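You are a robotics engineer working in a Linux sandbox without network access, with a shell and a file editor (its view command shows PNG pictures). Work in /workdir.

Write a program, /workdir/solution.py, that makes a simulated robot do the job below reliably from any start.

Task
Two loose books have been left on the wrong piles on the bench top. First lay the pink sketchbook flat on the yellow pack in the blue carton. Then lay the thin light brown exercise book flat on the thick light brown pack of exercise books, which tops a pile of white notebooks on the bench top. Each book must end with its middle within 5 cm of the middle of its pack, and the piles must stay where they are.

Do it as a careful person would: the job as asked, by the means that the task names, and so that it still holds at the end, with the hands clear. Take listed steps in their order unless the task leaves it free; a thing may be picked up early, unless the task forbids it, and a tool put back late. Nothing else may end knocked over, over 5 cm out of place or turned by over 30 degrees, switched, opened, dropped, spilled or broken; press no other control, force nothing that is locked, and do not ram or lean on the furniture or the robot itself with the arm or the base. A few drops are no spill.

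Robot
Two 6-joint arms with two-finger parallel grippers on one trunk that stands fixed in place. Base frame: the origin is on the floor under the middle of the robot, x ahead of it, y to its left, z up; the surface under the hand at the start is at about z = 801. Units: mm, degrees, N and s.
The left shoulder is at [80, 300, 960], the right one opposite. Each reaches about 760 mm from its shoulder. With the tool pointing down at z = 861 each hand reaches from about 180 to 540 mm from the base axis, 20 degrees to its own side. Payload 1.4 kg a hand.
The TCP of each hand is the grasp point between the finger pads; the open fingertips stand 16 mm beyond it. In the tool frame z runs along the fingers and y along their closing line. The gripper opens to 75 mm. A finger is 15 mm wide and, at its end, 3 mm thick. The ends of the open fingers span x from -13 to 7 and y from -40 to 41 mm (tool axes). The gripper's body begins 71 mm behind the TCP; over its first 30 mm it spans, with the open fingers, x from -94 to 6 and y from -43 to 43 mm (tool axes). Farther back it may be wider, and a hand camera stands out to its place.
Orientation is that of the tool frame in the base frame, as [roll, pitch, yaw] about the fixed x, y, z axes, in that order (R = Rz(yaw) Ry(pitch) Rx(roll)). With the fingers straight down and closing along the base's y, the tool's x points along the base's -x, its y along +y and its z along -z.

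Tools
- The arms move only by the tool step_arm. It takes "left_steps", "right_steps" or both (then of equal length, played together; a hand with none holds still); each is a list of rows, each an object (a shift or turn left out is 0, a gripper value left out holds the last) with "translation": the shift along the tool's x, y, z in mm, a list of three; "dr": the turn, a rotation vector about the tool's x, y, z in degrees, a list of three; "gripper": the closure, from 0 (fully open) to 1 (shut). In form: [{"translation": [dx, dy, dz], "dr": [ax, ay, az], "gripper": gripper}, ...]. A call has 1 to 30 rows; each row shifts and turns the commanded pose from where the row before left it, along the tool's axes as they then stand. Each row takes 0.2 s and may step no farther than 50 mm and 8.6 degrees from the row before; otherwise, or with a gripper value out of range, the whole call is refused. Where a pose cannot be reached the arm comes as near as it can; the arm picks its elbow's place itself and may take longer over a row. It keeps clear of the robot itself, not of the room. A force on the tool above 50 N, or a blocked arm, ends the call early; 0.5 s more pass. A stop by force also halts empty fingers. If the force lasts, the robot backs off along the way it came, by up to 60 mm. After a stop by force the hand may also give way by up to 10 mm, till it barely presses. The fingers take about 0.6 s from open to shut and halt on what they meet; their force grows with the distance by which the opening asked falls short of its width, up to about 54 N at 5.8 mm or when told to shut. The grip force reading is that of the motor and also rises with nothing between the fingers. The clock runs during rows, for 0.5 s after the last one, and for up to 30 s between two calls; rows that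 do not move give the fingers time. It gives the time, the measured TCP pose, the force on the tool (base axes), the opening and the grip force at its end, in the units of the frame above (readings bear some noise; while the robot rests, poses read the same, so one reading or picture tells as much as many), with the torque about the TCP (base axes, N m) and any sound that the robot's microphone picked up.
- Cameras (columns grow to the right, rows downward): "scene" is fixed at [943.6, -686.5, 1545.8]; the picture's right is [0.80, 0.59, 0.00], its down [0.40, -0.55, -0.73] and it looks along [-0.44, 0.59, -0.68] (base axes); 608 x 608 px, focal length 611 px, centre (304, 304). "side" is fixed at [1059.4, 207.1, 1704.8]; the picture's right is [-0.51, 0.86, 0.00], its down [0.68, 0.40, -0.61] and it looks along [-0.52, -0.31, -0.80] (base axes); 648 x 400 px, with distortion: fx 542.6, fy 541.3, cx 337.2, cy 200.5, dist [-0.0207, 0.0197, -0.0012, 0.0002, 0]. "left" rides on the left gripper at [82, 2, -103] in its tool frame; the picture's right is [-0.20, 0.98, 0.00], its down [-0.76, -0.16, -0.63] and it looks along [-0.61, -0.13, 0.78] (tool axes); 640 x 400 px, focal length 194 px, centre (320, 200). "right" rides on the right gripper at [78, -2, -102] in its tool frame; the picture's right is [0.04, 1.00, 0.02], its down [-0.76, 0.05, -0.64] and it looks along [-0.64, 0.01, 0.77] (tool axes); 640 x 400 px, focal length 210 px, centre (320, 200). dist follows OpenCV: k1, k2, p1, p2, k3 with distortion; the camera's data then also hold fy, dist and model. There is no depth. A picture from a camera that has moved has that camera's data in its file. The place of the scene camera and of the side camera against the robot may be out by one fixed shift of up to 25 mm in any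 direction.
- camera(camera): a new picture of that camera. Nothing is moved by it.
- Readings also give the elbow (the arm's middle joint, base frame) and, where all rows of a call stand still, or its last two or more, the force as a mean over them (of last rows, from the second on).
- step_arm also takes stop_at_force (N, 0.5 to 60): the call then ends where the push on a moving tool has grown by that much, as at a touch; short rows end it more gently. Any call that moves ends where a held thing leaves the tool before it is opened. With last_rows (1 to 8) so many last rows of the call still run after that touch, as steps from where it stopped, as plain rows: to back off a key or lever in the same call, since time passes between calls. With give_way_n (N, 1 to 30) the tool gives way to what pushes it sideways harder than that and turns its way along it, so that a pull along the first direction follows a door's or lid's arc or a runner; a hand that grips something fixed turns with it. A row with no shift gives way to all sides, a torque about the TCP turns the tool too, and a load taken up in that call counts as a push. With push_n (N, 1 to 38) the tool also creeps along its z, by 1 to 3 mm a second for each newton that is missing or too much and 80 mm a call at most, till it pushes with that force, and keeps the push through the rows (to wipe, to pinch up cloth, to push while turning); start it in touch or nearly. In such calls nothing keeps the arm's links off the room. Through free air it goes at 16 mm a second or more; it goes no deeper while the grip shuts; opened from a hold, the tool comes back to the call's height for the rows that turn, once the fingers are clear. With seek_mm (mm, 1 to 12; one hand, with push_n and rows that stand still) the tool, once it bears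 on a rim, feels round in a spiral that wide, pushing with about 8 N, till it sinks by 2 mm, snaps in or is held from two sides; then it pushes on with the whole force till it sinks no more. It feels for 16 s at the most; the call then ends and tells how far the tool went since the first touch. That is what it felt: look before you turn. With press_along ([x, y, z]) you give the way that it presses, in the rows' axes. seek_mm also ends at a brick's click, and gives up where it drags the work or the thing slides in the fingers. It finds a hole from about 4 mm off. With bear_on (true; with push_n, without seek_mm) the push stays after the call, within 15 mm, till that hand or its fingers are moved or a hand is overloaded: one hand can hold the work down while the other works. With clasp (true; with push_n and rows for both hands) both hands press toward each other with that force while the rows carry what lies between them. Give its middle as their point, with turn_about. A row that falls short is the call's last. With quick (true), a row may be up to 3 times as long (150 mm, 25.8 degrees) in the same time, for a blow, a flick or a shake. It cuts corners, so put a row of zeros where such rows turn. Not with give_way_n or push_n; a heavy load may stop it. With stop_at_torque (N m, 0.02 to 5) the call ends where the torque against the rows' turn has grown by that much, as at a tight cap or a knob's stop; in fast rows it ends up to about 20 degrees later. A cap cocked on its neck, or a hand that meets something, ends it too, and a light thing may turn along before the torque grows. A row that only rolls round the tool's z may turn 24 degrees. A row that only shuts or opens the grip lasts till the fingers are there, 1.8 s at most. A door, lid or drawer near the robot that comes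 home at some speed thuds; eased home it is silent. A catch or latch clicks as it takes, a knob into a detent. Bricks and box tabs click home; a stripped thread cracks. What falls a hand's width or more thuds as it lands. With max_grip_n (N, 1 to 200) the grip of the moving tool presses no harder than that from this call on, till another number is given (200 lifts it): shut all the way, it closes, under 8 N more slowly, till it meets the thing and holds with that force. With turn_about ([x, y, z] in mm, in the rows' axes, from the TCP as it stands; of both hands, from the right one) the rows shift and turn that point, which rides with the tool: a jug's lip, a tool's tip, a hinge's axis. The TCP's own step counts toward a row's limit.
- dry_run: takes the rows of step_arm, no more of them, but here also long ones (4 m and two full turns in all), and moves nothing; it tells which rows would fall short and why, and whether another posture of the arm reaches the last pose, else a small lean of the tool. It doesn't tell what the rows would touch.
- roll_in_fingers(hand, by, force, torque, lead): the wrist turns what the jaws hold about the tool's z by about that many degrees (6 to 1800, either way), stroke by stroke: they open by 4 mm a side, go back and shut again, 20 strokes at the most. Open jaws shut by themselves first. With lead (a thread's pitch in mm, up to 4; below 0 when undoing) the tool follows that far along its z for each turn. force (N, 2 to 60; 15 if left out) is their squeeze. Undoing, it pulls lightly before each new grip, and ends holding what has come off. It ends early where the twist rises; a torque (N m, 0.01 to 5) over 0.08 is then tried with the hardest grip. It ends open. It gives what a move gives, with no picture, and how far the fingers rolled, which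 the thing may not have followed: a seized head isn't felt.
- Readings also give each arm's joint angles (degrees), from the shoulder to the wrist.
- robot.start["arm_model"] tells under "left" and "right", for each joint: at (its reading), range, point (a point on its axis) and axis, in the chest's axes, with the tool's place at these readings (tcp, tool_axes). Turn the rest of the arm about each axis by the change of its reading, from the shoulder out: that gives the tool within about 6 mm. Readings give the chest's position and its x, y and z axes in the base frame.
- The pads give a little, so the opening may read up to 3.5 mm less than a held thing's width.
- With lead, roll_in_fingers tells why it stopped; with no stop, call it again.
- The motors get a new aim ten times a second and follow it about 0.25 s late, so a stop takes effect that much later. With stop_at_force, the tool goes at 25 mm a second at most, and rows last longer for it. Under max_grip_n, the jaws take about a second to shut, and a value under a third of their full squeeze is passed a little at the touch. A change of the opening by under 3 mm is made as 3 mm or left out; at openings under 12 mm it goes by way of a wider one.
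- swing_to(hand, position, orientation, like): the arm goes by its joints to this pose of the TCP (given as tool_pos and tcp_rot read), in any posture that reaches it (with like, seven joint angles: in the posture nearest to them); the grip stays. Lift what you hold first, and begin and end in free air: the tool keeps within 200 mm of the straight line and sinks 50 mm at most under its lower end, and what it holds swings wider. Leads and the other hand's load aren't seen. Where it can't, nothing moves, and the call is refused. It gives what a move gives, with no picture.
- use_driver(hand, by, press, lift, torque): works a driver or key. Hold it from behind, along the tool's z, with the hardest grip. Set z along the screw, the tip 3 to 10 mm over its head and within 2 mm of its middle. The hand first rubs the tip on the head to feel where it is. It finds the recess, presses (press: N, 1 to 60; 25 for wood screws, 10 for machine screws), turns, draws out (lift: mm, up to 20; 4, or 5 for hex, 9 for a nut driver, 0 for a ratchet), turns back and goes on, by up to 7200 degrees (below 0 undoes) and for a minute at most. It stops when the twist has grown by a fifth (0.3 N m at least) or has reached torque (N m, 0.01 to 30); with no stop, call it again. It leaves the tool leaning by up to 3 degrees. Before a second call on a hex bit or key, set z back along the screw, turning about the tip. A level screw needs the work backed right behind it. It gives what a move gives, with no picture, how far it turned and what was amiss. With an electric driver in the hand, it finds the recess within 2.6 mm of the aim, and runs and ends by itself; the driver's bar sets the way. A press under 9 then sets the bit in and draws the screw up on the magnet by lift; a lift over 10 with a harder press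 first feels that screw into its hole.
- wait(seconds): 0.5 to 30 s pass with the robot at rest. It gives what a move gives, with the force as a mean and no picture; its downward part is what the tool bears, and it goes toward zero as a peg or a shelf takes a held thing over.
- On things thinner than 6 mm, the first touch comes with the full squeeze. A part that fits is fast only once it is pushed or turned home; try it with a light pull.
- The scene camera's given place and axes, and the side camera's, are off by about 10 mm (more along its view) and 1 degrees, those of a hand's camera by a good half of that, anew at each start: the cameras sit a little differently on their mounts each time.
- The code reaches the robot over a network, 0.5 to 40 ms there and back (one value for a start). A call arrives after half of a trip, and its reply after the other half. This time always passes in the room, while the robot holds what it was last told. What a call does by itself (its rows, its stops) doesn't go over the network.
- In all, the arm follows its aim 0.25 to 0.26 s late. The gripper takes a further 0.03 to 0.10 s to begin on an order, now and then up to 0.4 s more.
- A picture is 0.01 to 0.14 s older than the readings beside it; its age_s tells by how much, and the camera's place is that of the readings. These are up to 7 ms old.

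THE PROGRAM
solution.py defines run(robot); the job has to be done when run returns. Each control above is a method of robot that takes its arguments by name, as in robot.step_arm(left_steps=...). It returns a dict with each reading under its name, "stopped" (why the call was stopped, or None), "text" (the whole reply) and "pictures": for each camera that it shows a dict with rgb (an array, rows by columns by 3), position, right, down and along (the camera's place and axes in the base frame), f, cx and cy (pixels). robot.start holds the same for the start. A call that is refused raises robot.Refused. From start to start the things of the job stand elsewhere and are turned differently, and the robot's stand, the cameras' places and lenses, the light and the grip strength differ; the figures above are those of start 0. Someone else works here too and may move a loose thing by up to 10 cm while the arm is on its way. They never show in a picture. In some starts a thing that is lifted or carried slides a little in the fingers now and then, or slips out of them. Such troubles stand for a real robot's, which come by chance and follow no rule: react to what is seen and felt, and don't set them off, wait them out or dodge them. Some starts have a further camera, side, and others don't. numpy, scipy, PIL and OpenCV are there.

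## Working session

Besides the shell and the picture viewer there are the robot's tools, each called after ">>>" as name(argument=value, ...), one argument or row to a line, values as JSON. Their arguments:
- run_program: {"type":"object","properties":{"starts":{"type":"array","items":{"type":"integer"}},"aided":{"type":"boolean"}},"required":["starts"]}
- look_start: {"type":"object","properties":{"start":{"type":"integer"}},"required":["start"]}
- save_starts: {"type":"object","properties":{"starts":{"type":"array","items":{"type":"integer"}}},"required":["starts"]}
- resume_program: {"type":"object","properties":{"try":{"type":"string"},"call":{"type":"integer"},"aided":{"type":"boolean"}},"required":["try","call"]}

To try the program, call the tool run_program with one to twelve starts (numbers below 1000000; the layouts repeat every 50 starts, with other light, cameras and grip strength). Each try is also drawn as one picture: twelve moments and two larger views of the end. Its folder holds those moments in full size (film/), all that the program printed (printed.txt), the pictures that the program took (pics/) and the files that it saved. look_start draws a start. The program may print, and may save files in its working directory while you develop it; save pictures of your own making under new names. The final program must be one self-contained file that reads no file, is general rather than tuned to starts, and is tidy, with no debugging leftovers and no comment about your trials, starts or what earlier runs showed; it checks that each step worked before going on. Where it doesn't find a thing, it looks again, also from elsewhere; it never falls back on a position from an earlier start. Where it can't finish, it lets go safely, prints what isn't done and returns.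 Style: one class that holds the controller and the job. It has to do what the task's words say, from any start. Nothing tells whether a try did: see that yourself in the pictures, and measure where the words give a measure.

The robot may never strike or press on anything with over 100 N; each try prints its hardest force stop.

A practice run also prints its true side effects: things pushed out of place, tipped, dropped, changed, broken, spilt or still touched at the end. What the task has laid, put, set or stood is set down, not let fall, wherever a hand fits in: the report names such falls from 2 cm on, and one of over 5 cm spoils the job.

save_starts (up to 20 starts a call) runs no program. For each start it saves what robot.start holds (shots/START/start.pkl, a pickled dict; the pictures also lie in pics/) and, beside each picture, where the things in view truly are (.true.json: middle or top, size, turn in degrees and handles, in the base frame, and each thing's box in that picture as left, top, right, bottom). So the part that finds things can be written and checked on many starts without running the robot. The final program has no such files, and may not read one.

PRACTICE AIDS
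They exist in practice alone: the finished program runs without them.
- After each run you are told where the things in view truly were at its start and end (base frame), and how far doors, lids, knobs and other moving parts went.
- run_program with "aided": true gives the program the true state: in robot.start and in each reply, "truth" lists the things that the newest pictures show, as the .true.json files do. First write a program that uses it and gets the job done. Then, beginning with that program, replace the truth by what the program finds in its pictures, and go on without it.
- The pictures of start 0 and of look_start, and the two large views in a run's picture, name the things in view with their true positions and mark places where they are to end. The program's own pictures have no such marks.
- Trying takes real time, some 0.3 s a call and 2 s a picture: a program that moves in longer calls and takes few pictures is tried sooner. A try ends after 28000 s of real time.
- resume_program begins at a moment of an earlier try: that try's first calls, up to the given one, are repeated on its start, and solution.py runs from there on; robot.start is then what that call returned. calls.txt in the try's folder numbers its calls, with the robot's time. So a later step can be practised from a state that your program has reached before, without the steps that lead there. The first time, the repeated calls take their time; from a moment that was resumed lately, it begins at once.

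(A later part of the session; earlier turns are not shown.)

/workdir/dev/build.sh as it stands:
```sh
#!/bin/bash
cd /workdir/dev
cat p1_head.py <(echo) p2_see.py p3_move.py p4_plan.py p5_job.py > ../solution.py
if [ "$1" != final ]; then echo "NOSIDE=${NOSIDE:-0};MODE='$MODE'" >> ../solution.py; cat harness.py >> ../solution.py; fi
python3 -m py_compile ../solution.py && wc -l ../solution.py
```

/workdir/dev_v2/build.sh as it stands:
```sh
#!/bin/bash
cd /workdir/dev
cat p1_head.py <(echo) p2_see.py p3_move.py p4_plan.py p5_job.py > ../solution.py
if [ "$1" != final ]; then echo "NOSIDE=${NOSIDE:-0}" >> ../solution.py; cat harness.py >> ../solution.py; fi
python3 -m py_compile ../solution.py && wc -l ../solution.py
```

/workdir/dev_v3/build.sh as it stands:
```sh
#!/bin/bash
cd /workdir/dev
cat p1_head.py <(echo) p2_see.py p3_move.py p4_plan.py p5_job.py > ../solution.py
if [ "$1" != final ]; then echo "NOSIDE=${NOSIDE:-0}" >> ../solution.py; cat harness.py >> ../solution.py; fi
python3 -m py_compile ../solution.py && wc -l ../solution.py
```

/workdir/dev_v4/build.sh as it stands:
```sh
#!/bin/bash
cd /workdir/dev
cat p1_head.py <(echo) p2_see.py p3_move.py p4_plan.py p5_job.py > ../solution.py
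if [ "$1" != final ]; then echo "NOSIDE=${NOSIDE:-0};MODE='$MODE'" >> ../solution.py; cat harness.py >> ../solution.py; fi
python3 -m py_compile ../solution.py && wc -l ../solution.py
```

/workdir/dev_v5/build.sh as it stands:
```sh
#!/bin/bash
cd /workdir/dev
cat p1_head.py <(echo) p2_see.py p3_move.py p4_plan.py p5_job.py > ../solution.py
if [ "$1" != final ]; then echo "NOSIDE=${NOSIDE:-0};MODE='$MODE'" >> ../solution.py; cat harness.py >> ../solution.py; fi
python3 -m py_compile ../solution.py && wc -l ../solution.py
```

>>> run_program(
  starts=[13021,23021,24071,25121,26023,27073,28038,29027,30008,31006,32014,33034],
)

```text
start 13021: the program ran to its end; ended at 164 s after 89 calls; force stops 0; side effects: none; picture: runs/027_start13021/film.png
truly, at the start (base frame, mm): sketchbook middle [656.0, -24.0, 920.0], turned 102.0 degrees; small notebook pack of five middle [549.0, 210.0, 938.0], turned -91.0 degrees; exercise book middle [603.0, -331.0, 908.0], turned -91.0 degrees; exercise book pack of six middle [614.0, -42.0, 895.0], turned 102.0 degrees; small notebook pack of five middle [648.0, -332.0, 890.0], turned -91.0 degrees; small notebook pack of five middle [540.0, 217.0, 828.0], turned 94.0 degrees; small notebook pack of five middle [549.0, 210.0, 904.0], turned -93.0 degrees; small notebook pack of five middle [552.0, 209.0, 866.0], turned -92.0 degrees; display carton middle [551.0, 216.0, 856.0], turned -91.0 degrees; notebook pack of five middle [668.0, -332.0, 858.0], turned -91.0 degrees; notebook pack of five middle [668.0, -332.0, 823.0], turned -91.0 degrees; bench basket pull handle middle [633.0, 409.0, 1031.0], turned to -0.0 degrees (shut 0.0, open 140.0); notebook pack of five middle [676.0, -44.0, 858.0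], turned -1.0 degrees; notebook pack of five middle [676.0, -44.0, 823.0], turned -1.0 degrees; rubber stamp middle [669.0, -623.0, 844.0], turned -44.0 degrees; bench basket front left wheel middle [734.0, 258.0, 836.0], turned to 0.0 degrees (shut 0.0, open 360.0)
truly, at the end (base frame, mm): sketchbook middle [542.0, 196.0, 957.0], turned 117.0 degrees; small notebook pack of five middle [549.0, 210.0, 938.0], turned -91.0 degrees; exercise book middle [624.0, -77.0, 918.0], turned -32.0 degrees; exercise book pack of six middle [614.0, -42.0, 895.0], turned 102.0 degrees
truly, parts that move: bench basket pull handle turns from 0 (shut) to 140 (open) degrees: -0 at the start, -0 to -0 on the way, -0 at the end; bench basket front left wheel turns from 0 (shut) to 360 (open) degrees: 0 at the start, 0 to 0 on the way, 0 at the end; bench basket front handle turns from 0 (shut) to 92 (open) degrees: -0 at the start, -0 to -0 on the way, -0 at the end
push:sk pinch:sk lay:sk pinch:ex lay:ex [13, 34]

start 23021: the program ran to its end; ended at 200 s after 107 calls; force stops 0; side effects: none; picture: runs/027_start23021/film.png
truly, at the start (base frame, mm): sketchbook middle [656.0, -24.0, 920.0], turned 102.0 degrees; small notebook pack of five middle [549.0, 210.0, 938.0], turned -91.0 degrees; exercise book middle [603.0, -331.0, 908.0], turned -91.0 degrees; exercise book pack of six middle [614.0, -42.0, 895.0], turned 102.0 degrees; small notebook pack of five middle [648.0, -332.0, 890.0], turned -91.0 degrees; small notebook pack of five middle [540.0, 217.0, 828.0], turned 94.0 degrees; small notebook pack of five middle [549.0, 210.0, 904.0], turned -93.0 degrees; small notebook pack of five middle [552.0, 209.0, 866.0], turned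 -92.0 degrees; display carton middle [551.0, 216.0, 856.0], turned -91.0 degrees; notebook pack of five middle [668.0, -332.0, 858.0], turned -91.0 degrees; notebook pack of five middle [668.0, -332.0, 823.0], turned -91.0 degrees; bench basket pull handle middle [633.0, 409.0, 1031.0], turned to -0.0 degrees (shut 0.0, open 140.0); notebook pack of five middle [676.0, -44.0, 858.0], turned -1.0 degrees; notebook pack of five middle [676.0, -44.0, 823.0], turned -1.0 degrees; rubber stamp middle [669.0, -623.0, 844.0], turned -44.0 degrees; bench basket front left wheel middle [734.0, 258.0, 836.0], turned to 0.0 degrees (shut 0.0, open 360.0)
truly, at the end (base frame, mm): sketchbook middle [542.0, 197.0, 957.0], turned 123.0 degrees; small notebook pack of five middle [549.0, 210.0, 938.0], turned -91.0 degrees; exercise book middle [618.0, -79.0, 918.0], turned -32.0 degrees; exercise book pack of six middle [614.0, -42.0, 895.0], turned 102.0 degrees
truly, parts that move: bench basket pull handle turns from 0 (shut) to 140 (open) degrees: -0 at the start, -0 to -0 on the way, -0 at the end; bench basket front left wheel turns from 0 (shut) to 360 (open) degrees: 0 at the start, 0 to 0 on the way, 0 at the end; bench basket front handle turns from 0 (shut) to 92 (open) degrees: -0 at the start, -0 to -0 on the way, -0 at the end
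push:sk push:sk pinch:sk lay:sk pinch:ex lay:ex [11, 36]

start 24071: the program ran to its end; ended at 239 s after 133 calls; force stops 0; side effects: none; picture: runs/027_start24071/film.png
truly, at the start (base frame, mm): sketchbook middle [656.0, -24.0, 920.0], turned 102.0 degrees; small notebook pack of five middle [549.0, 210.0, 938.0], turned -91.0 degrees; exercise book middle [603.0, -331.0, 908.0], turned -91.0 degrees; exercise book pack of six middle [614.0, -42.0, 895.0], turned 102.0 degrees; small notebook pack of five middle [648.0, -332.0, 890.0], turned -91.0 degrees; small notebook pack of five middle [540.0, 217.0, 828.0], turned 94.0 degrees; small notebook pack of five middle [549.0, 210.0, 904.0], turned -93.0 degrees; small notebook pack of five middle [552.0, 209.0, 866.0], turned -92.0 degrees; display carton middle [551.0, 216.0, 856.0], turned -91.0 degrees; notebook pack of five middle [668.0, -332.0, 858.0], turned -91.0 degrees; notebook pack of five middle [668.0, -332.0, 823.0], turned -91.0 degrees; bench basket pull handle middle [633.0, 409.0, 1031.0], turned to -0.0 degrees (shut 0.0, open 140.0); notebook pack of five middle [676.0, -44.0, 858.0], turned -1.0 degrees; notebook pack of five middle [676.0, -44.0, 823.0], turned -1.0 degrees; rubber stamp middle [669.0, -623.0, 844.0], turned -44.0 degrees; bench basket front left wheel middle [734.0, 258.0, 836.0], turned to 0.0 degrees (shut 0.0, open 360.0)
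truly, at the end (base frame, mm): sketchbook middle [542.0, 195.0, 957.0], turned 124.0 degrees; small notebook pack of five middle [549.0, 210.0, 938.0], turned -91.0 degrees; exercise book middle [625.0, -73.0, 918.0], turned -42.0 degrees; exercise book pack of six middle [615.0, -41.0, 895.0], turned 102.0 degrees
truly, parts that move: bench basket pull handle turns from 0 (shut) to 140 (open) degrees: -0 at the start, -0 to -0 on the way, -0 at the end; bench basket front left wheel turns from 0 (shut) to 360 (open) degrees: 0 at the start, 0 to 0 on the way, 0 at the end; bench basket front handle turns from 0 (shut) to 92 (open) degrees: -0 at the start, -0 to -0 on the way, -0 at the end
push:sk push:sk push:sk pinch:sk lay:sk pinch:ex lay:ex [15, 32]

start 25121: the program ran to its end; ended at 161 s after 91 calls; force stops 0; side effects: none; picture: runs/027_start25121/film.png
truly, at the start (base frame, mm): sketchbook middle [656.0, -24.0, 920.0], turned 102.0 degrees; small notebook pack of five middle [549.0, 210.0, 938.0], turned -91.0 degrees; exercise book middle [603.0, -331.0, 908.0], turned -91.0 degrees; exercise book pack of six middle [614.0, -42.0, 895.0], turned 102.0 degrees; small notebook pack of five middle [648.0, -332.0, 890.0], turned -91.0 degrees; small notebook pack of five middle [540.0, 217.0, 828.0], turned 94.0 degrees; small notebook pack of five middle [549.0, 210.0, 904.0], turned -93.0 degrees; small notebook pack of five middle [552.0, 209.0, 866.0], turned -92.0 degrees; display carton middle [551.0, 216.0, 856.0], turned -91.0 degrees; notebook pack of five middle [668.0, -332.0, 858.0], turned -91.0 degrees; notebook pack of five middle [668.0, -332.0, 823.0], turned -91.0 degrees; bench basket pull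 handle middle [633.0, 409.0, 1031.0], turned to -0.0 degrees (shut 0.0, open 140.0); notebook pack of five middle [676.0, -44.0, 858.0], turned -1.0 degrees; notebook pack of five middle [676.0, -44.0, 823.0], turned -1.0 degrees; rubber stamp middle [669.0, -623.0, 844.0], turned -44.0 degrees; bench basket front left wheel middle [734.0, 258.0, 836.0], turned to 0.0 degrees (shut 0.0, open 360.0)
truly, at the end (base frame, mm): sketchbook middle [541.0, 196.0, 957.0], turned 126.0 degrees; small notebook pack of five middle [549.0, 210.0, 938.0], turned -91.0 degrees; exercise book middle [623.0, -76.0, 918.0], turned -31.0 degrees; exercise book pack of six middle [615.0, -41.0, 895.0], turned 102.0 degrees
truly, parts that move: bench basket pull handle turns from 0 (shut) to 140 (open) degrees: -0 at the start, -0 to -0 on the way, -0 at the end; bench basket front left wheel turns from 0 (shut) to 360 (open) degrees: 0 at the start, 0 to 0 on the way, 0 at the end; bench basket front handle turns from 0 (shut) to 92 (open) degrees: -0 at the start, -0 to -0 on the way, -0 at the end
push:sk pinch:sk lay:sk pinch:ex lay:ex [14, 35]

start 26023: the program ran to its end; ended at 134 s after 86 calls; force stops 0; side effects: none; picture: runs/027_start26023/film.png
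truly, at the start (base frame, mm): sketchbook middle [705.0, 59.0, 919.0], turned 92.0 degrees; small notebook pack of five middle [607.0, 306.0, 937.0], turned -97.0 degrees; exercise book middle [632.0, -235.0, 907.0], turned -93.0 degrees; exercise book pack of six middle [660.0, 49.0, 894.0], turned 92.0 degrees; small notebook pack of five middle [677.0, -238.0, 889.0], turned -93.0 degrees; display carton middle [597.0, 312.0, 858.0], turned -93.0 degrees; small notebook pack of five middle [601.0, 313.0, 827.0], turned 79.0 degrees; small notebook pack of five middle [607.0, 306.0, 903.0], turned -99.0 degrees; small notebook pack of five middle [610.0, 305.0, 865.0], turned -98.0 degrees; notebook pack of five middle [697.0, -239.0, 857.0], turned -93.0 degrees; notebook pack of five middle [697.0, -239.0, 822.0], turned -93.0 degrees; rubber stamp middle [613.0, -563.0, 843.0], turned -146.0 degrees; marker pen middle [738.0, -471.0, 814.0], turned -55.0 degrees
truly, at the end (base frame, mm): sketchbook middle [600.0, 291.0, 957.0], turned 97.0 degrees; small notebook pack of five middle [607.0, 306.0, 937.0], turned -97.0 degrees; exercise book middle [662.0, 22.0, 917.0], turned -46.0 degrees; exercise book pack of six middle [660.0, 49.0, 894.0], turned 92.0 degrees
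truly, parts that move: bench basket pull handle turns from 0 (shut) to 140 (open) degrees: -0 at the start, -0 to -0 on the way, -0 at the end; bench basket front left wheel turns from 0 (shut) to 360 (open) degrees: 0 at the start, 0 to 0 on the way, 0 at the end; bench basket front handle turns from 0 (shut) to 92 (open) degrees: -0 at the start, -0 to -0 on the way, -0 at the end
push:sk pinch:sk lay:sk pinch:ex lay:ex [15, 26]

start 27073: the program ran to its end; ended at 139 s after 90 calls; force stops 0; side effects: none; picture: runs/027_start27073/film.png
truly, at the start (base frame, mm): sketchbook middle [705.0, 59.0, 919.0], turned 92.0 degrees; small notebook pack of five middle [607.0, 306.0, 937.0], turned -97.0 degrees; exercise book middle [632.0, -235.0, 907.0], turned -93.0 degrees; exercise book pack of six middle [660.0, 49.0, 894.0], turned 92.0 degrees; small notebook pack of five middle [677.0, -238.0, 889.0], turned -93.0 degrees; display carton middle [597.0, 312.0, 858.0], turned -93.0 degrees; small notebook pack of five middle [601.0, 313.0, 827.0], turned 79.0 degrees; small notebook pack of five middle [607.0, 306.0, 903.0], turned -99.0 degrees; small notebook pack of five middle [610.0, 305.0, 865.0], turned -98.0 degrees; notebook pack of five middle [697.0, -239.0, 857.0], turned -93.0 degrees; notebook pack of five middle [697.0, -239.0, 822.0], turned -93.0 degrees; rubber stamp middle [613.0, -563.0, 843.0], turned -146.0 degrees; marker pen middle [738.0, -471.0, 814.0], turned -55.0 degrees
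truly, at the end (base frame, mm): sketchbook middle [606.0, 287.0, 957.0], turned 95.0 degrees; small notebook pack of five middle [607.0, 306.0, 937.0], turned -97.0 degrees; exercise book middle [660.0, 27.0, 917.0], turned -42.0 degrees; exercise book pack of six middle [660.0, 49.0, 894.0], turned 92.0 degrees
truly, parts that move: bench basket pull handle turns from 0 (shut) to 140 (open) degrees: -0 at the start, -0 to -0 on the way, -0 at the end; bench basket front left wheel turns from 0 (shut) to 360 (open) degrees: 0 at the start, 0 to 0 on the way, 0 at the end; bench basket front handle turns from 0 (shut) to 92 (open) degrees: -0 at the start, -0 to -0 on the way, -0 at the end
push:sk pinch:sk lay:sk pinch:ex lay:ex [18, 21]

start 28038: the program ran to its end; ended at 134 s after 86 calls; force stops 0; side effects: none; picture: runs/027_start28038/film.png
truly, at the start (base frame, mm): sketchbook middle [682.0, 28.0, 917.0], turned 90.0 degrees; small notebook pack of five middle [573.0, 289.0, 935.0], turned 91.0 degrees; exercise book middle [607.0, -259.0, 905.0], turned -93.0 degrees; exercise book pack of six middle [637.0, 19.0, 892.0], turned 90.0 degrees; small notebook pack of five middle [652.0, -261.0, 887.0], turned -93.0 degrees; small notebook pack of five middle [564.0, 288.0, 825.0], turned 90.0 degrees; small notebook pack of five middle [570.0, 289.0, 863.0], turned 91.0 degrees; small notebook pack of five middle [573.0, 289.0, 901.0], turned 90.0 degrees; display carton middle [569.0, 288.0, 853.0], turned -93.0 degrees; notebook pack of five middle [672.0, -262.0, 855.0], turned -93.0 degrees; notebook pack of five middle [672.0, -262.0, 820.0], turned -93.0 degrees; rubber stamp middle [611.0, -510.0, 841.0], turned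 -97.0 degrees; marker pen middle [699.0, -545.0, 811.0], turned -75.0 degrees; bench basket pull handle middle [656.0, 479.0, 1028.0], turned to -0.0 degrees (shut 0.0, open 140.0); notebook pack of five middle [697.0, 15.0, 855.0], turned -4.0 degrees; notebook pack of five middle [697.0, 15.0, 820.0], turned -4.0 degrees
truly, at the end (base frame, mm): sketchbook middle [567.0, 279.0, 954.0], turned 124.0 degrees; small notebook pack of five middle [573.0, 289.0, 934.0], turned 91.0 degrees; exercise book middle [640.0, -13.0, 914.0], turned -43.0 degrees; exercise book pack of six middle [639.0, 21.0, 892.0], turned 89.0 degrees
truly, parts that move: bench basket pull handle turns from 0 (shut) to 140 (open) degrees: -0 at the start, -0 to -0 on the way, -0 at the end; bench basket front left wheel turns from 0 (shut) to 360 (open) degrees: 0 at the start, 0 to 0 on the way, 0 at the end; bench basket front handle turns from 0 (shut) to 92 (open) degrees: -0 at the start, -0 to -0 on the way, -0 at the end
push:sk pinch:sk lay:sk pinch:ex lay:ex [14, 32]

start 29027: the program ran to its end; ended at 133 s after 90 calls; force stops 0; side effects: none; picture: runs/027_start29027/film.png
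truly, at the start (base frame, mm): sketchbook middle [668.0, 142.0, 915.0], turned 86.0 degrees; small notebook pack of five middle [596.0, 396.0, 933.0], turned -96.0 degrees; exercise book middle [599.0, -138.0, 903.0], turned -97.0 degrees; exercise book pack of six middle [622.0, 137.0, 890.0], turned 86.0 degrees; rubber stamp middle [557.0, -422.0, 839.0], turned -151.0 degrees; small notebook pack of five middle [643.0, -143.0, 885.0], turned -97.0 degrees; small notebook pack of five middle [596.0, 396.0, 899.0], turned -98.0 degrees; small notebook pack of five middle [598.0, 396.0, 861.0], turned -96.0 degrees; notebook pack of five middle [663.0, -146.0, 853.0], turned -97.0 degrees; small notebook pack of five middle [594.0, 408.0, 823.0], turned 76.0 degrees; display carton middle [598.0, 411.0, 854.0], turned -97.0 degrees; notebook pack of five middle [663.0, -146.0, 818.0], turned -97.0 degrees; marker pen middle [753.0, -367.0, 809.0], turned -136.0 degrees; ink pad middle [691.0, -567.0, 808.0], turned -97.0 degrees; notebook pack of five middle [684.0, 143.0, 853.0], turned 13.0 degrees; notebook pack of five middle [684.0, 143.0, 818.0], turned 13.0 degrees
truly, at the end (base frame, mm): sketchbook middle [585.0, 382.0, 952.0], turned 122.0 degrees; small notebook pack of five middle [596.0, 396.0, 933.0], turned -96.0 degrees; exercise book middle [622.0, 107.0, 913.0], turned -57.0 degrees; exercise book pack of six middle [622.0, 135.0, 890.0], turned 86.0 degrees
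truly, parts that move: bench basket front left wheel turns from 0 (shut) to 360 (open) degrees: 0 at the start, 0 to 0 on the way, 0 at the end; bench basket pull handle turns from 0 (shut) to 140 (open) degrees: -0 at the start, -0 to -0 on the way, -0 at the end; bench basket front handle turns from 0 (shut) to 92 (open) degrees: -0 at the start, -0 to -0 on the way, -0 at the end
push:sk pinch:sk lay:sk pinch:ex lay:ex [16, 27]

start 30008: the program ran to its end; ended at 132 s after 87 calls; force stops 0; side effects: none; picture: runs/027_start30008/film.png
truly, at the start (base frame, mm): sketchbook middle [663.0, -34.0, 910.0], turned -179.0 degrees; small notebook pack of five middle [539.0, 196.0, 928.0], turned -84.0 degrees; exercise book middle [637.0, -339.0, 898.0], turned -88.0 degrees; exercise book pack of six middle [673.0, -78.0, 885.0], turned -179.0 degrees; small notebook pack of five middle [539.0, 196.0, 894.0], turned -86.0 degrees; small notebook pack of five middle [542.0, 196.0, 856.0], turned -85.0 degrees; small notebook pack of five middle [542.0, 204.0, 818.0], turned 93.0 degrees; display carton middle [556.0, 204.0, 847.0], turned -88.0 degrees; small notebook pack of five middle [682.0, -338.0, 880.0], turned -88.0 degrees; notebook pack of five middle [702.0, -337.0, 848.0], turned -88.0 degrees; notebook pack of five middle [702.0, -337.0, 813.0], turned -88.0 degrees; bench basket pull handle middle [627.0, 401.0, 1021.0], turned to -0.0 degrees (shut 0.0, open 140.0); notebook pack of five middle [694.0, -57.0, 848.0], turned 2.0 degrees; notebook pack of five middle [694.0, -57.0, 813.0], turned 2.0 degrees; rubber stamp middle [638.0, -608.0, 834.0], turned -70.0 degrees; bench basket front left wheel middle [736.0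, 256.0, 826.0], turned to 0.0 degrees (shut 0.0, open 360.0)
truly, at the end (base frame, mm): sketchbook middle [543.0, 179.0, 947.0], turned -124.0 degrees; small notebook pack of five middle [539.0, 196.0, 928.0], turned -84.0 degrees; exercise book middle [654.0, -78.0, 908.0], turned -88.0 degrees; exercise book pack of six middle [673.0, -78.0, 885.0], turned -179.0 degrees
truly, parts that move: bench basket pull handle turns from 0 (shut) to 140 (open) degrees: -0 at the start, -0 to -0 on the way, -0 at the end; bench basket front left wheel turns from 0 (shut) to 360 (open) degrees: 0 at the start, 0 to 0 on the way, 0 at the end; bench basket front handle turns from 0 (shut) to 92 (open) degrees: -0 at the start, -0 to -0 on the way, -0 at the end; scanner power switch turns from -9 (shut) to 9 (open) degrees: 9 at the start, 9 to 9 on the way, 9 at the end
push:sk pinch:sk lay:sk pinch:ex lay:ex [17, 18]

start 31006: the program ran to its end; ended at 132 s after 85 calls; force stops 0; side effects: none; picture: runs/027_start31006/film.png
truly, at the start (base frame, mm): sketchbook middle [710.0, 116.0, 919.0], turned 67.0 degrees; small notebook pack of five middle [609.0, 408.0, 937.0], turned 81.0 degrees; exercise book middle [632.0, -141.0, 907.0], turned -94.0 degrees; exercise book pack of six middle [666.0, 125.0, 894.0], turned 67.0 degrees; rubber stamp middle [622.0, -405.0, 843.0], turned -108.0 degrees; small notebook pack of five middle [606.0, 409.0, 865.0], turned 81.0 degrees; small notebook pack of five middle [677.0, -145.0, 889.0], turned -94.0 degrees; small notebook pack of five middle [609.0, 408.0, 903.0], turned 80.0 degrees; display carton middle [607.0, 407.0, 856.0], turned -94.0 degrees; notebook pack of five middle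 [697.0, -146.0, 857.0], turned -94.0 degrees; notebook pack of five middle [697.0, -146.0, 822.0], turned -94.0 degrees; marker pen middle [738.0, -406.0, 813.0], turned -70.0 degrees; ink pad middle [739.0, -596.0, 812.0], turned -76.0 degrees
truly, at the end (base frame, mm): sketchbook middle [602.0, 396.0, 956.0], turned 122.0 degrees; small notebook pack of five middle [609.0, 408.0, 937.0], turned 81.0 degrees; exercise book middle [661.0, 108.0, 917.0], turned -44.0 degrees; exercise book pack of six middle [666.0, 125.0, 894.0], turned 67.0 degrees
truly, parts that move: bench basket front left wheel turns from 0 (shut) to 360 (open) degrees: 0 at the start, 0 to 0 on the way, 0 at the end; bench basket pull handle turns from 0 (shut) to 140 (open) degrees: -0 at the start, -0 to -0 on the way, -0 at the end; bench basket front handle turns from 0 (shut) to 92 (open) degrees: -0 at the start, -0 to -0 on the way, -0 at the end
push:sk pinch:sk lay:sk pinch:ex lay:ex [16, 17]

start 32014: the program ran to its end; ended at 148 s after 86 calls; force stops 0; side effects: none; picture: runs/027_start32014/film.png
truly, at the start (base frame, mm): sketchbook middle [688.0, 199.0, 917.0], turned 118.0 degrees; small notebook pack of five middle [544.0, 440.0, 935.0], turned -91.0 degrees; exercise book middle [679.0, -94.0, 905.0], turned -83.0 degrees; exercise book pack of six middle [652.0, 171.0, 893.0], turned 118.0 degrees; small notebook pack of five middle [544.0, 440.0, 901.0], turned -92.0 degrees; small notebook pack of five middle [536.0, 443.0, 825.0], turned 93.0 degrees; small notebook pack of five middle [547.0, 440.0, 863.0], turned -91.0 degrees; display carton middle [549.0, 440.0, 855.0], turned -83.0 degrees; rubber stamp middle [777.0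, -351.0, 842.0], turned -79.0 degrees; small notebook pack of five middle [723.0, -88.0, 888.0], turned -83.0 degrees; notebook pack of five middle [700.0, 190.0, 855.0], turned -11.0 degrees; notebook pack of five middle [743.0, -86.0, 855.0], turned -83.0 degrees; notebook pack of five middle [700.0, 190.0, 820.0], turned -11.0 degrees; notebook pack of five middle [743.0, -86.0, 820.0], turned -83.0 degrees
truly, at the end (base frame, mm): sketchbook middle [520.0, 442.0, 955.0], turned 115.0 degrees; small notebook pack of five middle [544.0, 440.0, 935.0], turned -91.0 degrees; exercise book middle [623.0, 155.0, 915.0], turned -94.0 degrees; exercise book pack of six middle [652.0, 171.0, 893.0], turned 118.0 degrees; small notebook pack of five middle [544.0, 440.0, 901.0], turned -92.0 degrees; small notebook pack of five middle [547.0, 440.0, 863.0], turned -91.0 degrees; small notebook pack of five middle [536.0, 443.0, 825.0], turned 93.0 degrees
truly, parts that move: bench basket front left wheel turns from 0 (shut) to 360 (open) degrees: 0 at the start, 0 to 0 on the way, 0 at the end; bench basket pull handle turns from 0 (shut) to 140 (open) degrees: -0 at the start, -0 to -0 on the way, -0 at the end; bench basket front handle turns from 0 (shut) to 92 (open) degrees: -0 at the start, -0 to -0 on the way, -0 at the end
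push:sk pinch:sk lay:sk pinch:ex lay:ex [22, 31]

start 33034: the program ran to its end; ended at 112 s after 67 calls; force stops 0; side effects: none; picture: runs/027_start33034/film.png
truly, at the start (base frame, mm): sketchbook middle [625.0, 50.0, 917.0], turned -58.0 degrees; small notebook pack of five middle [573.0, 348.0, 935.0], turned -87.0 degrees; exercise book middle [640.0, -206.0, 905.0], turned -90.0 degrees; exercise book pack of six middle [658.0, 82.0, 893.0], turned -58.0 degrees; small notebook pack of five middle [573.0, 348.0, 901.0], turned -89.0 degrees; display carton middle [573.0, 339.0, 857.0], turned -90.0 degrees; small notebook pack of five middle [576.0, 348.0, 863.0], turned -88.0 degrees; small notebook pack of five middle [570.0, 354.0, 825.0], turned 92.0 degrees; small notebook pack of five middle [685.0, -206.0, 888.0], turned -90.0 degrees; notebook pack of five middle [705.0, -206.0, 855.0], turned -90.0 degrees; notebook pack of five middle [705.0, -206.0, 820.0], turned -90.0 degrees; rubber stamp middle [699.0, -434.0, 842.0], turned -92.0 degrees; bench basket pull handle middle [650.0, 534.0, 1028.0], turned to -0.0 degrees (shut 0.0, open 140.0); notebook pack of five middle [694.0, 82.0, 855.0], turned 13.0 degrees
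truly, at the end (base frame, mm): sketchbook middle [565.0, 332.0, 955.0], turned -38.0 degrees; small notebook pack of five middle [573.0, 348.0, 935.0], turned -87.0 degrees; exercise book middle [645.0, 108.0, 915.0], turned -79.0 degrees; exercise book pack of six middle [658.0, 82.0, 893.0], turned -58.0 degrees
truly, parts that move: bench basket pull handle turns from 0 (shut) to 140 (open) degrees: -0 at the start, -0 to -0 on the way, -0 at the end; bench basket front left wheel turns from 0 (shut) to 360 (open) degrees: 0 at the start, 0 to 0 on the way, 0 at the end; bench basket front handle turns from 0 (shut) to 92 (open) degrees: -0 at the start, -0 to -0 on the way, -0 at the end
pinch:sk lay:sk pinch:ex lay:ex [17, 28]
```

```bash
cd /workdir; rm -rf dev_v6; cp -r dev dev_v6; for r in 018 022 026 027; do for d in runs/${r}_*; do grep -m1 UPDATE $d/out.txt | grep -q "'side'" || echo -n "$(basename $d) "; done; done; echo; for d in runs/026_* runs/027_*; do echo "$(basename $d) $(grep -E '^GRASP|^ACT pinch' $d/out.txt | sed -E 's/ACT pinch (..).*/| \1/; s/GRASP \[ *([-0-9]+)\.[0-9 ]* +([-0-9]+)\.[0-9 ]*\] (-?[0-9]+) .*/(\1,\2,\3)/' | tr '\n' ' ')"; done | cut -c1-220
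```

```text
026_start12008 | sk (-52,86,1) (-53,88,1) (-51,87,2) | ex (0,69,-90) (-1,71,-90) (0,73,-90) 
026_start13021 
026_start14023 | sk (-59,78,-58) (-59,78,-58) (-60,78,-58) | ex (66,72,-119) (66,74,-119) (67,72,-120) (65,69,-120) 
026_start15038 | sk (-63,87,-54) (-62,85,-54) (-58,85,-54) | ex (-14,68,-90) (-14,68,-90) (-12,65,-90) 
026_start16004 | sk (16,77,-110) (16,77,-110) (12,80,-110) | ex (19,69,-81) (23,68,-81) (19,70,-81) 
026_start17011 | sk (56,77,-120) (56,78,-120) (55,76,-120) | ex (8,71,-90) (7,76,-90) (9,76,-90) 
026_start18029 | sk (45,76,-120) (45,77,-120) (50,60,-120) | ex (30,66,-90) (30,65,-91) (30,66,-90) (32,72,-90) 
026_start19033 | sk (-53,78,-40) (-56,80,-41) (-60,80,-41) | ex (-39,71,-70) (-38,71,-70) (-38,71,-70) (-38,70,-69) 
026_start20002 | sk (58,75,-130) (59,74,-130) (59,71,-130) | ex (33,66,-90) (34,67,-90) (32,67,-92) 
026_start21019 | sk (52,83,-131) (52,84,-131) (51,84,-131) | ex (33,68,-90) (34,67,-90) (34,67,-89) (34,69,-90) 
026_start22030 | sk (-43,79,-59) (-43,79,-60) (-42,79,-60) (-39,78,-60) | ex (-55,71,-60) (-55,71,-60) (-56,70,-60) (-55,72,-60) 
026_start3621 | sk (-54,79,-57) (-54,80,-57) (-52,80,-57) (-50,78,-57) | ex (51,69,-110) (52,69,-110) (56,68,-111) 
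027_start13021 | sk (-60,80,-58) (-60,80,-57) (-59,79,-57) (-58,79,-57) | ex (-26,67,-100) (-26,67,-99) (-22,63,-99) 
027_start23021 | sk (-55,76,-69) (-54,77,-69) (-53,78,-68) | ex (-24,69,-100) (-26,68,-100) (-19,68,-100) 
027_start24071 | sk (-64,78,-69) (-62,79,-69) (-63,78,-69) (-64,82,-66) | ex (-67,-39,0) (-67,-40,0) (-67,-40,0) (-65,-35,0) 
027_start25121 | sk (-53,82,-56) (-51,82,-56) (-52,83,-56) (-49,83,-56) | ex (-25,66,-100) (-25,65,-100) (-19,63,-99) 
027_start26023 | sk (-53,80,-59) (-56,86,-58) (-57,85,-57) | ex (-21,71,-90) (-22,71,-90) (-24,73,-87) 
027_start27073 | sk (-54,81,-47) (-54,80,-47) (-58,85,-47) | ex (-28,68,-91) (-28,69,-91) (-30,68,-91) 
027_start28038 | sk (-56,81,-60) (-60,81,-60) (-60,86,-59) | ex (-23,68,-90) (-23,69,-89) (-18,64,-89) 
027_start29027 | sk (-43,81,-59) (-43,81,-59) (-46,81,-59) | ex (-25,72,-60) (-25,72,-60) (-25,72,-60) (-27,68,-60) 
027_start30008 | sk (-49,-81,0) (-49,-81,0) (-39,-69,1) | ex (-0,66,-90) (-1,68,-90) (0,71,-90) 
027_start31006 | sk (-42,76,-80) (-43,76,-80) (-43,72,-79) | ex (-8,70,-80) (-7,71,-80) (-12,74,-80) 
027_start32014 | sk (56,77,-100) (55,77,-101) (57,77,-101) | ex (-48,70,-60) (-48,69,-59) (-50,72,-60) 
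027_start33034 | sk (-31,76,-70) (-33,77,-70) (-29,78,-70) | ex (50,74,-88) (48,70,-89) (47,71,-90) 
```

View /workdir/runs/027_start24071/film.png

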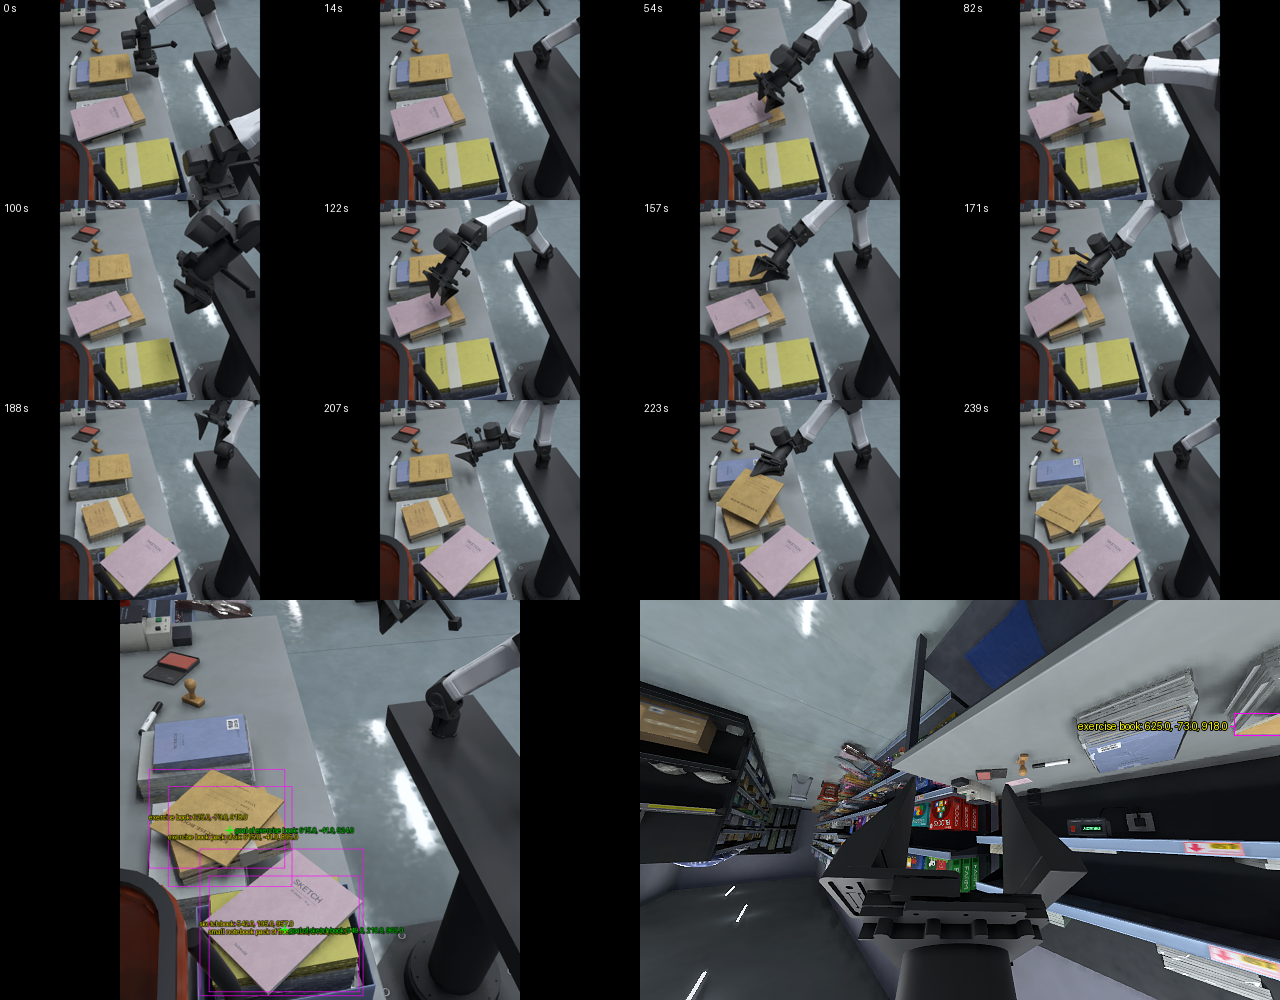

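```bash
cd /workdir/dev && NOSIDE=1 ./build.sh
```

```text
1245 ../solution.py
```

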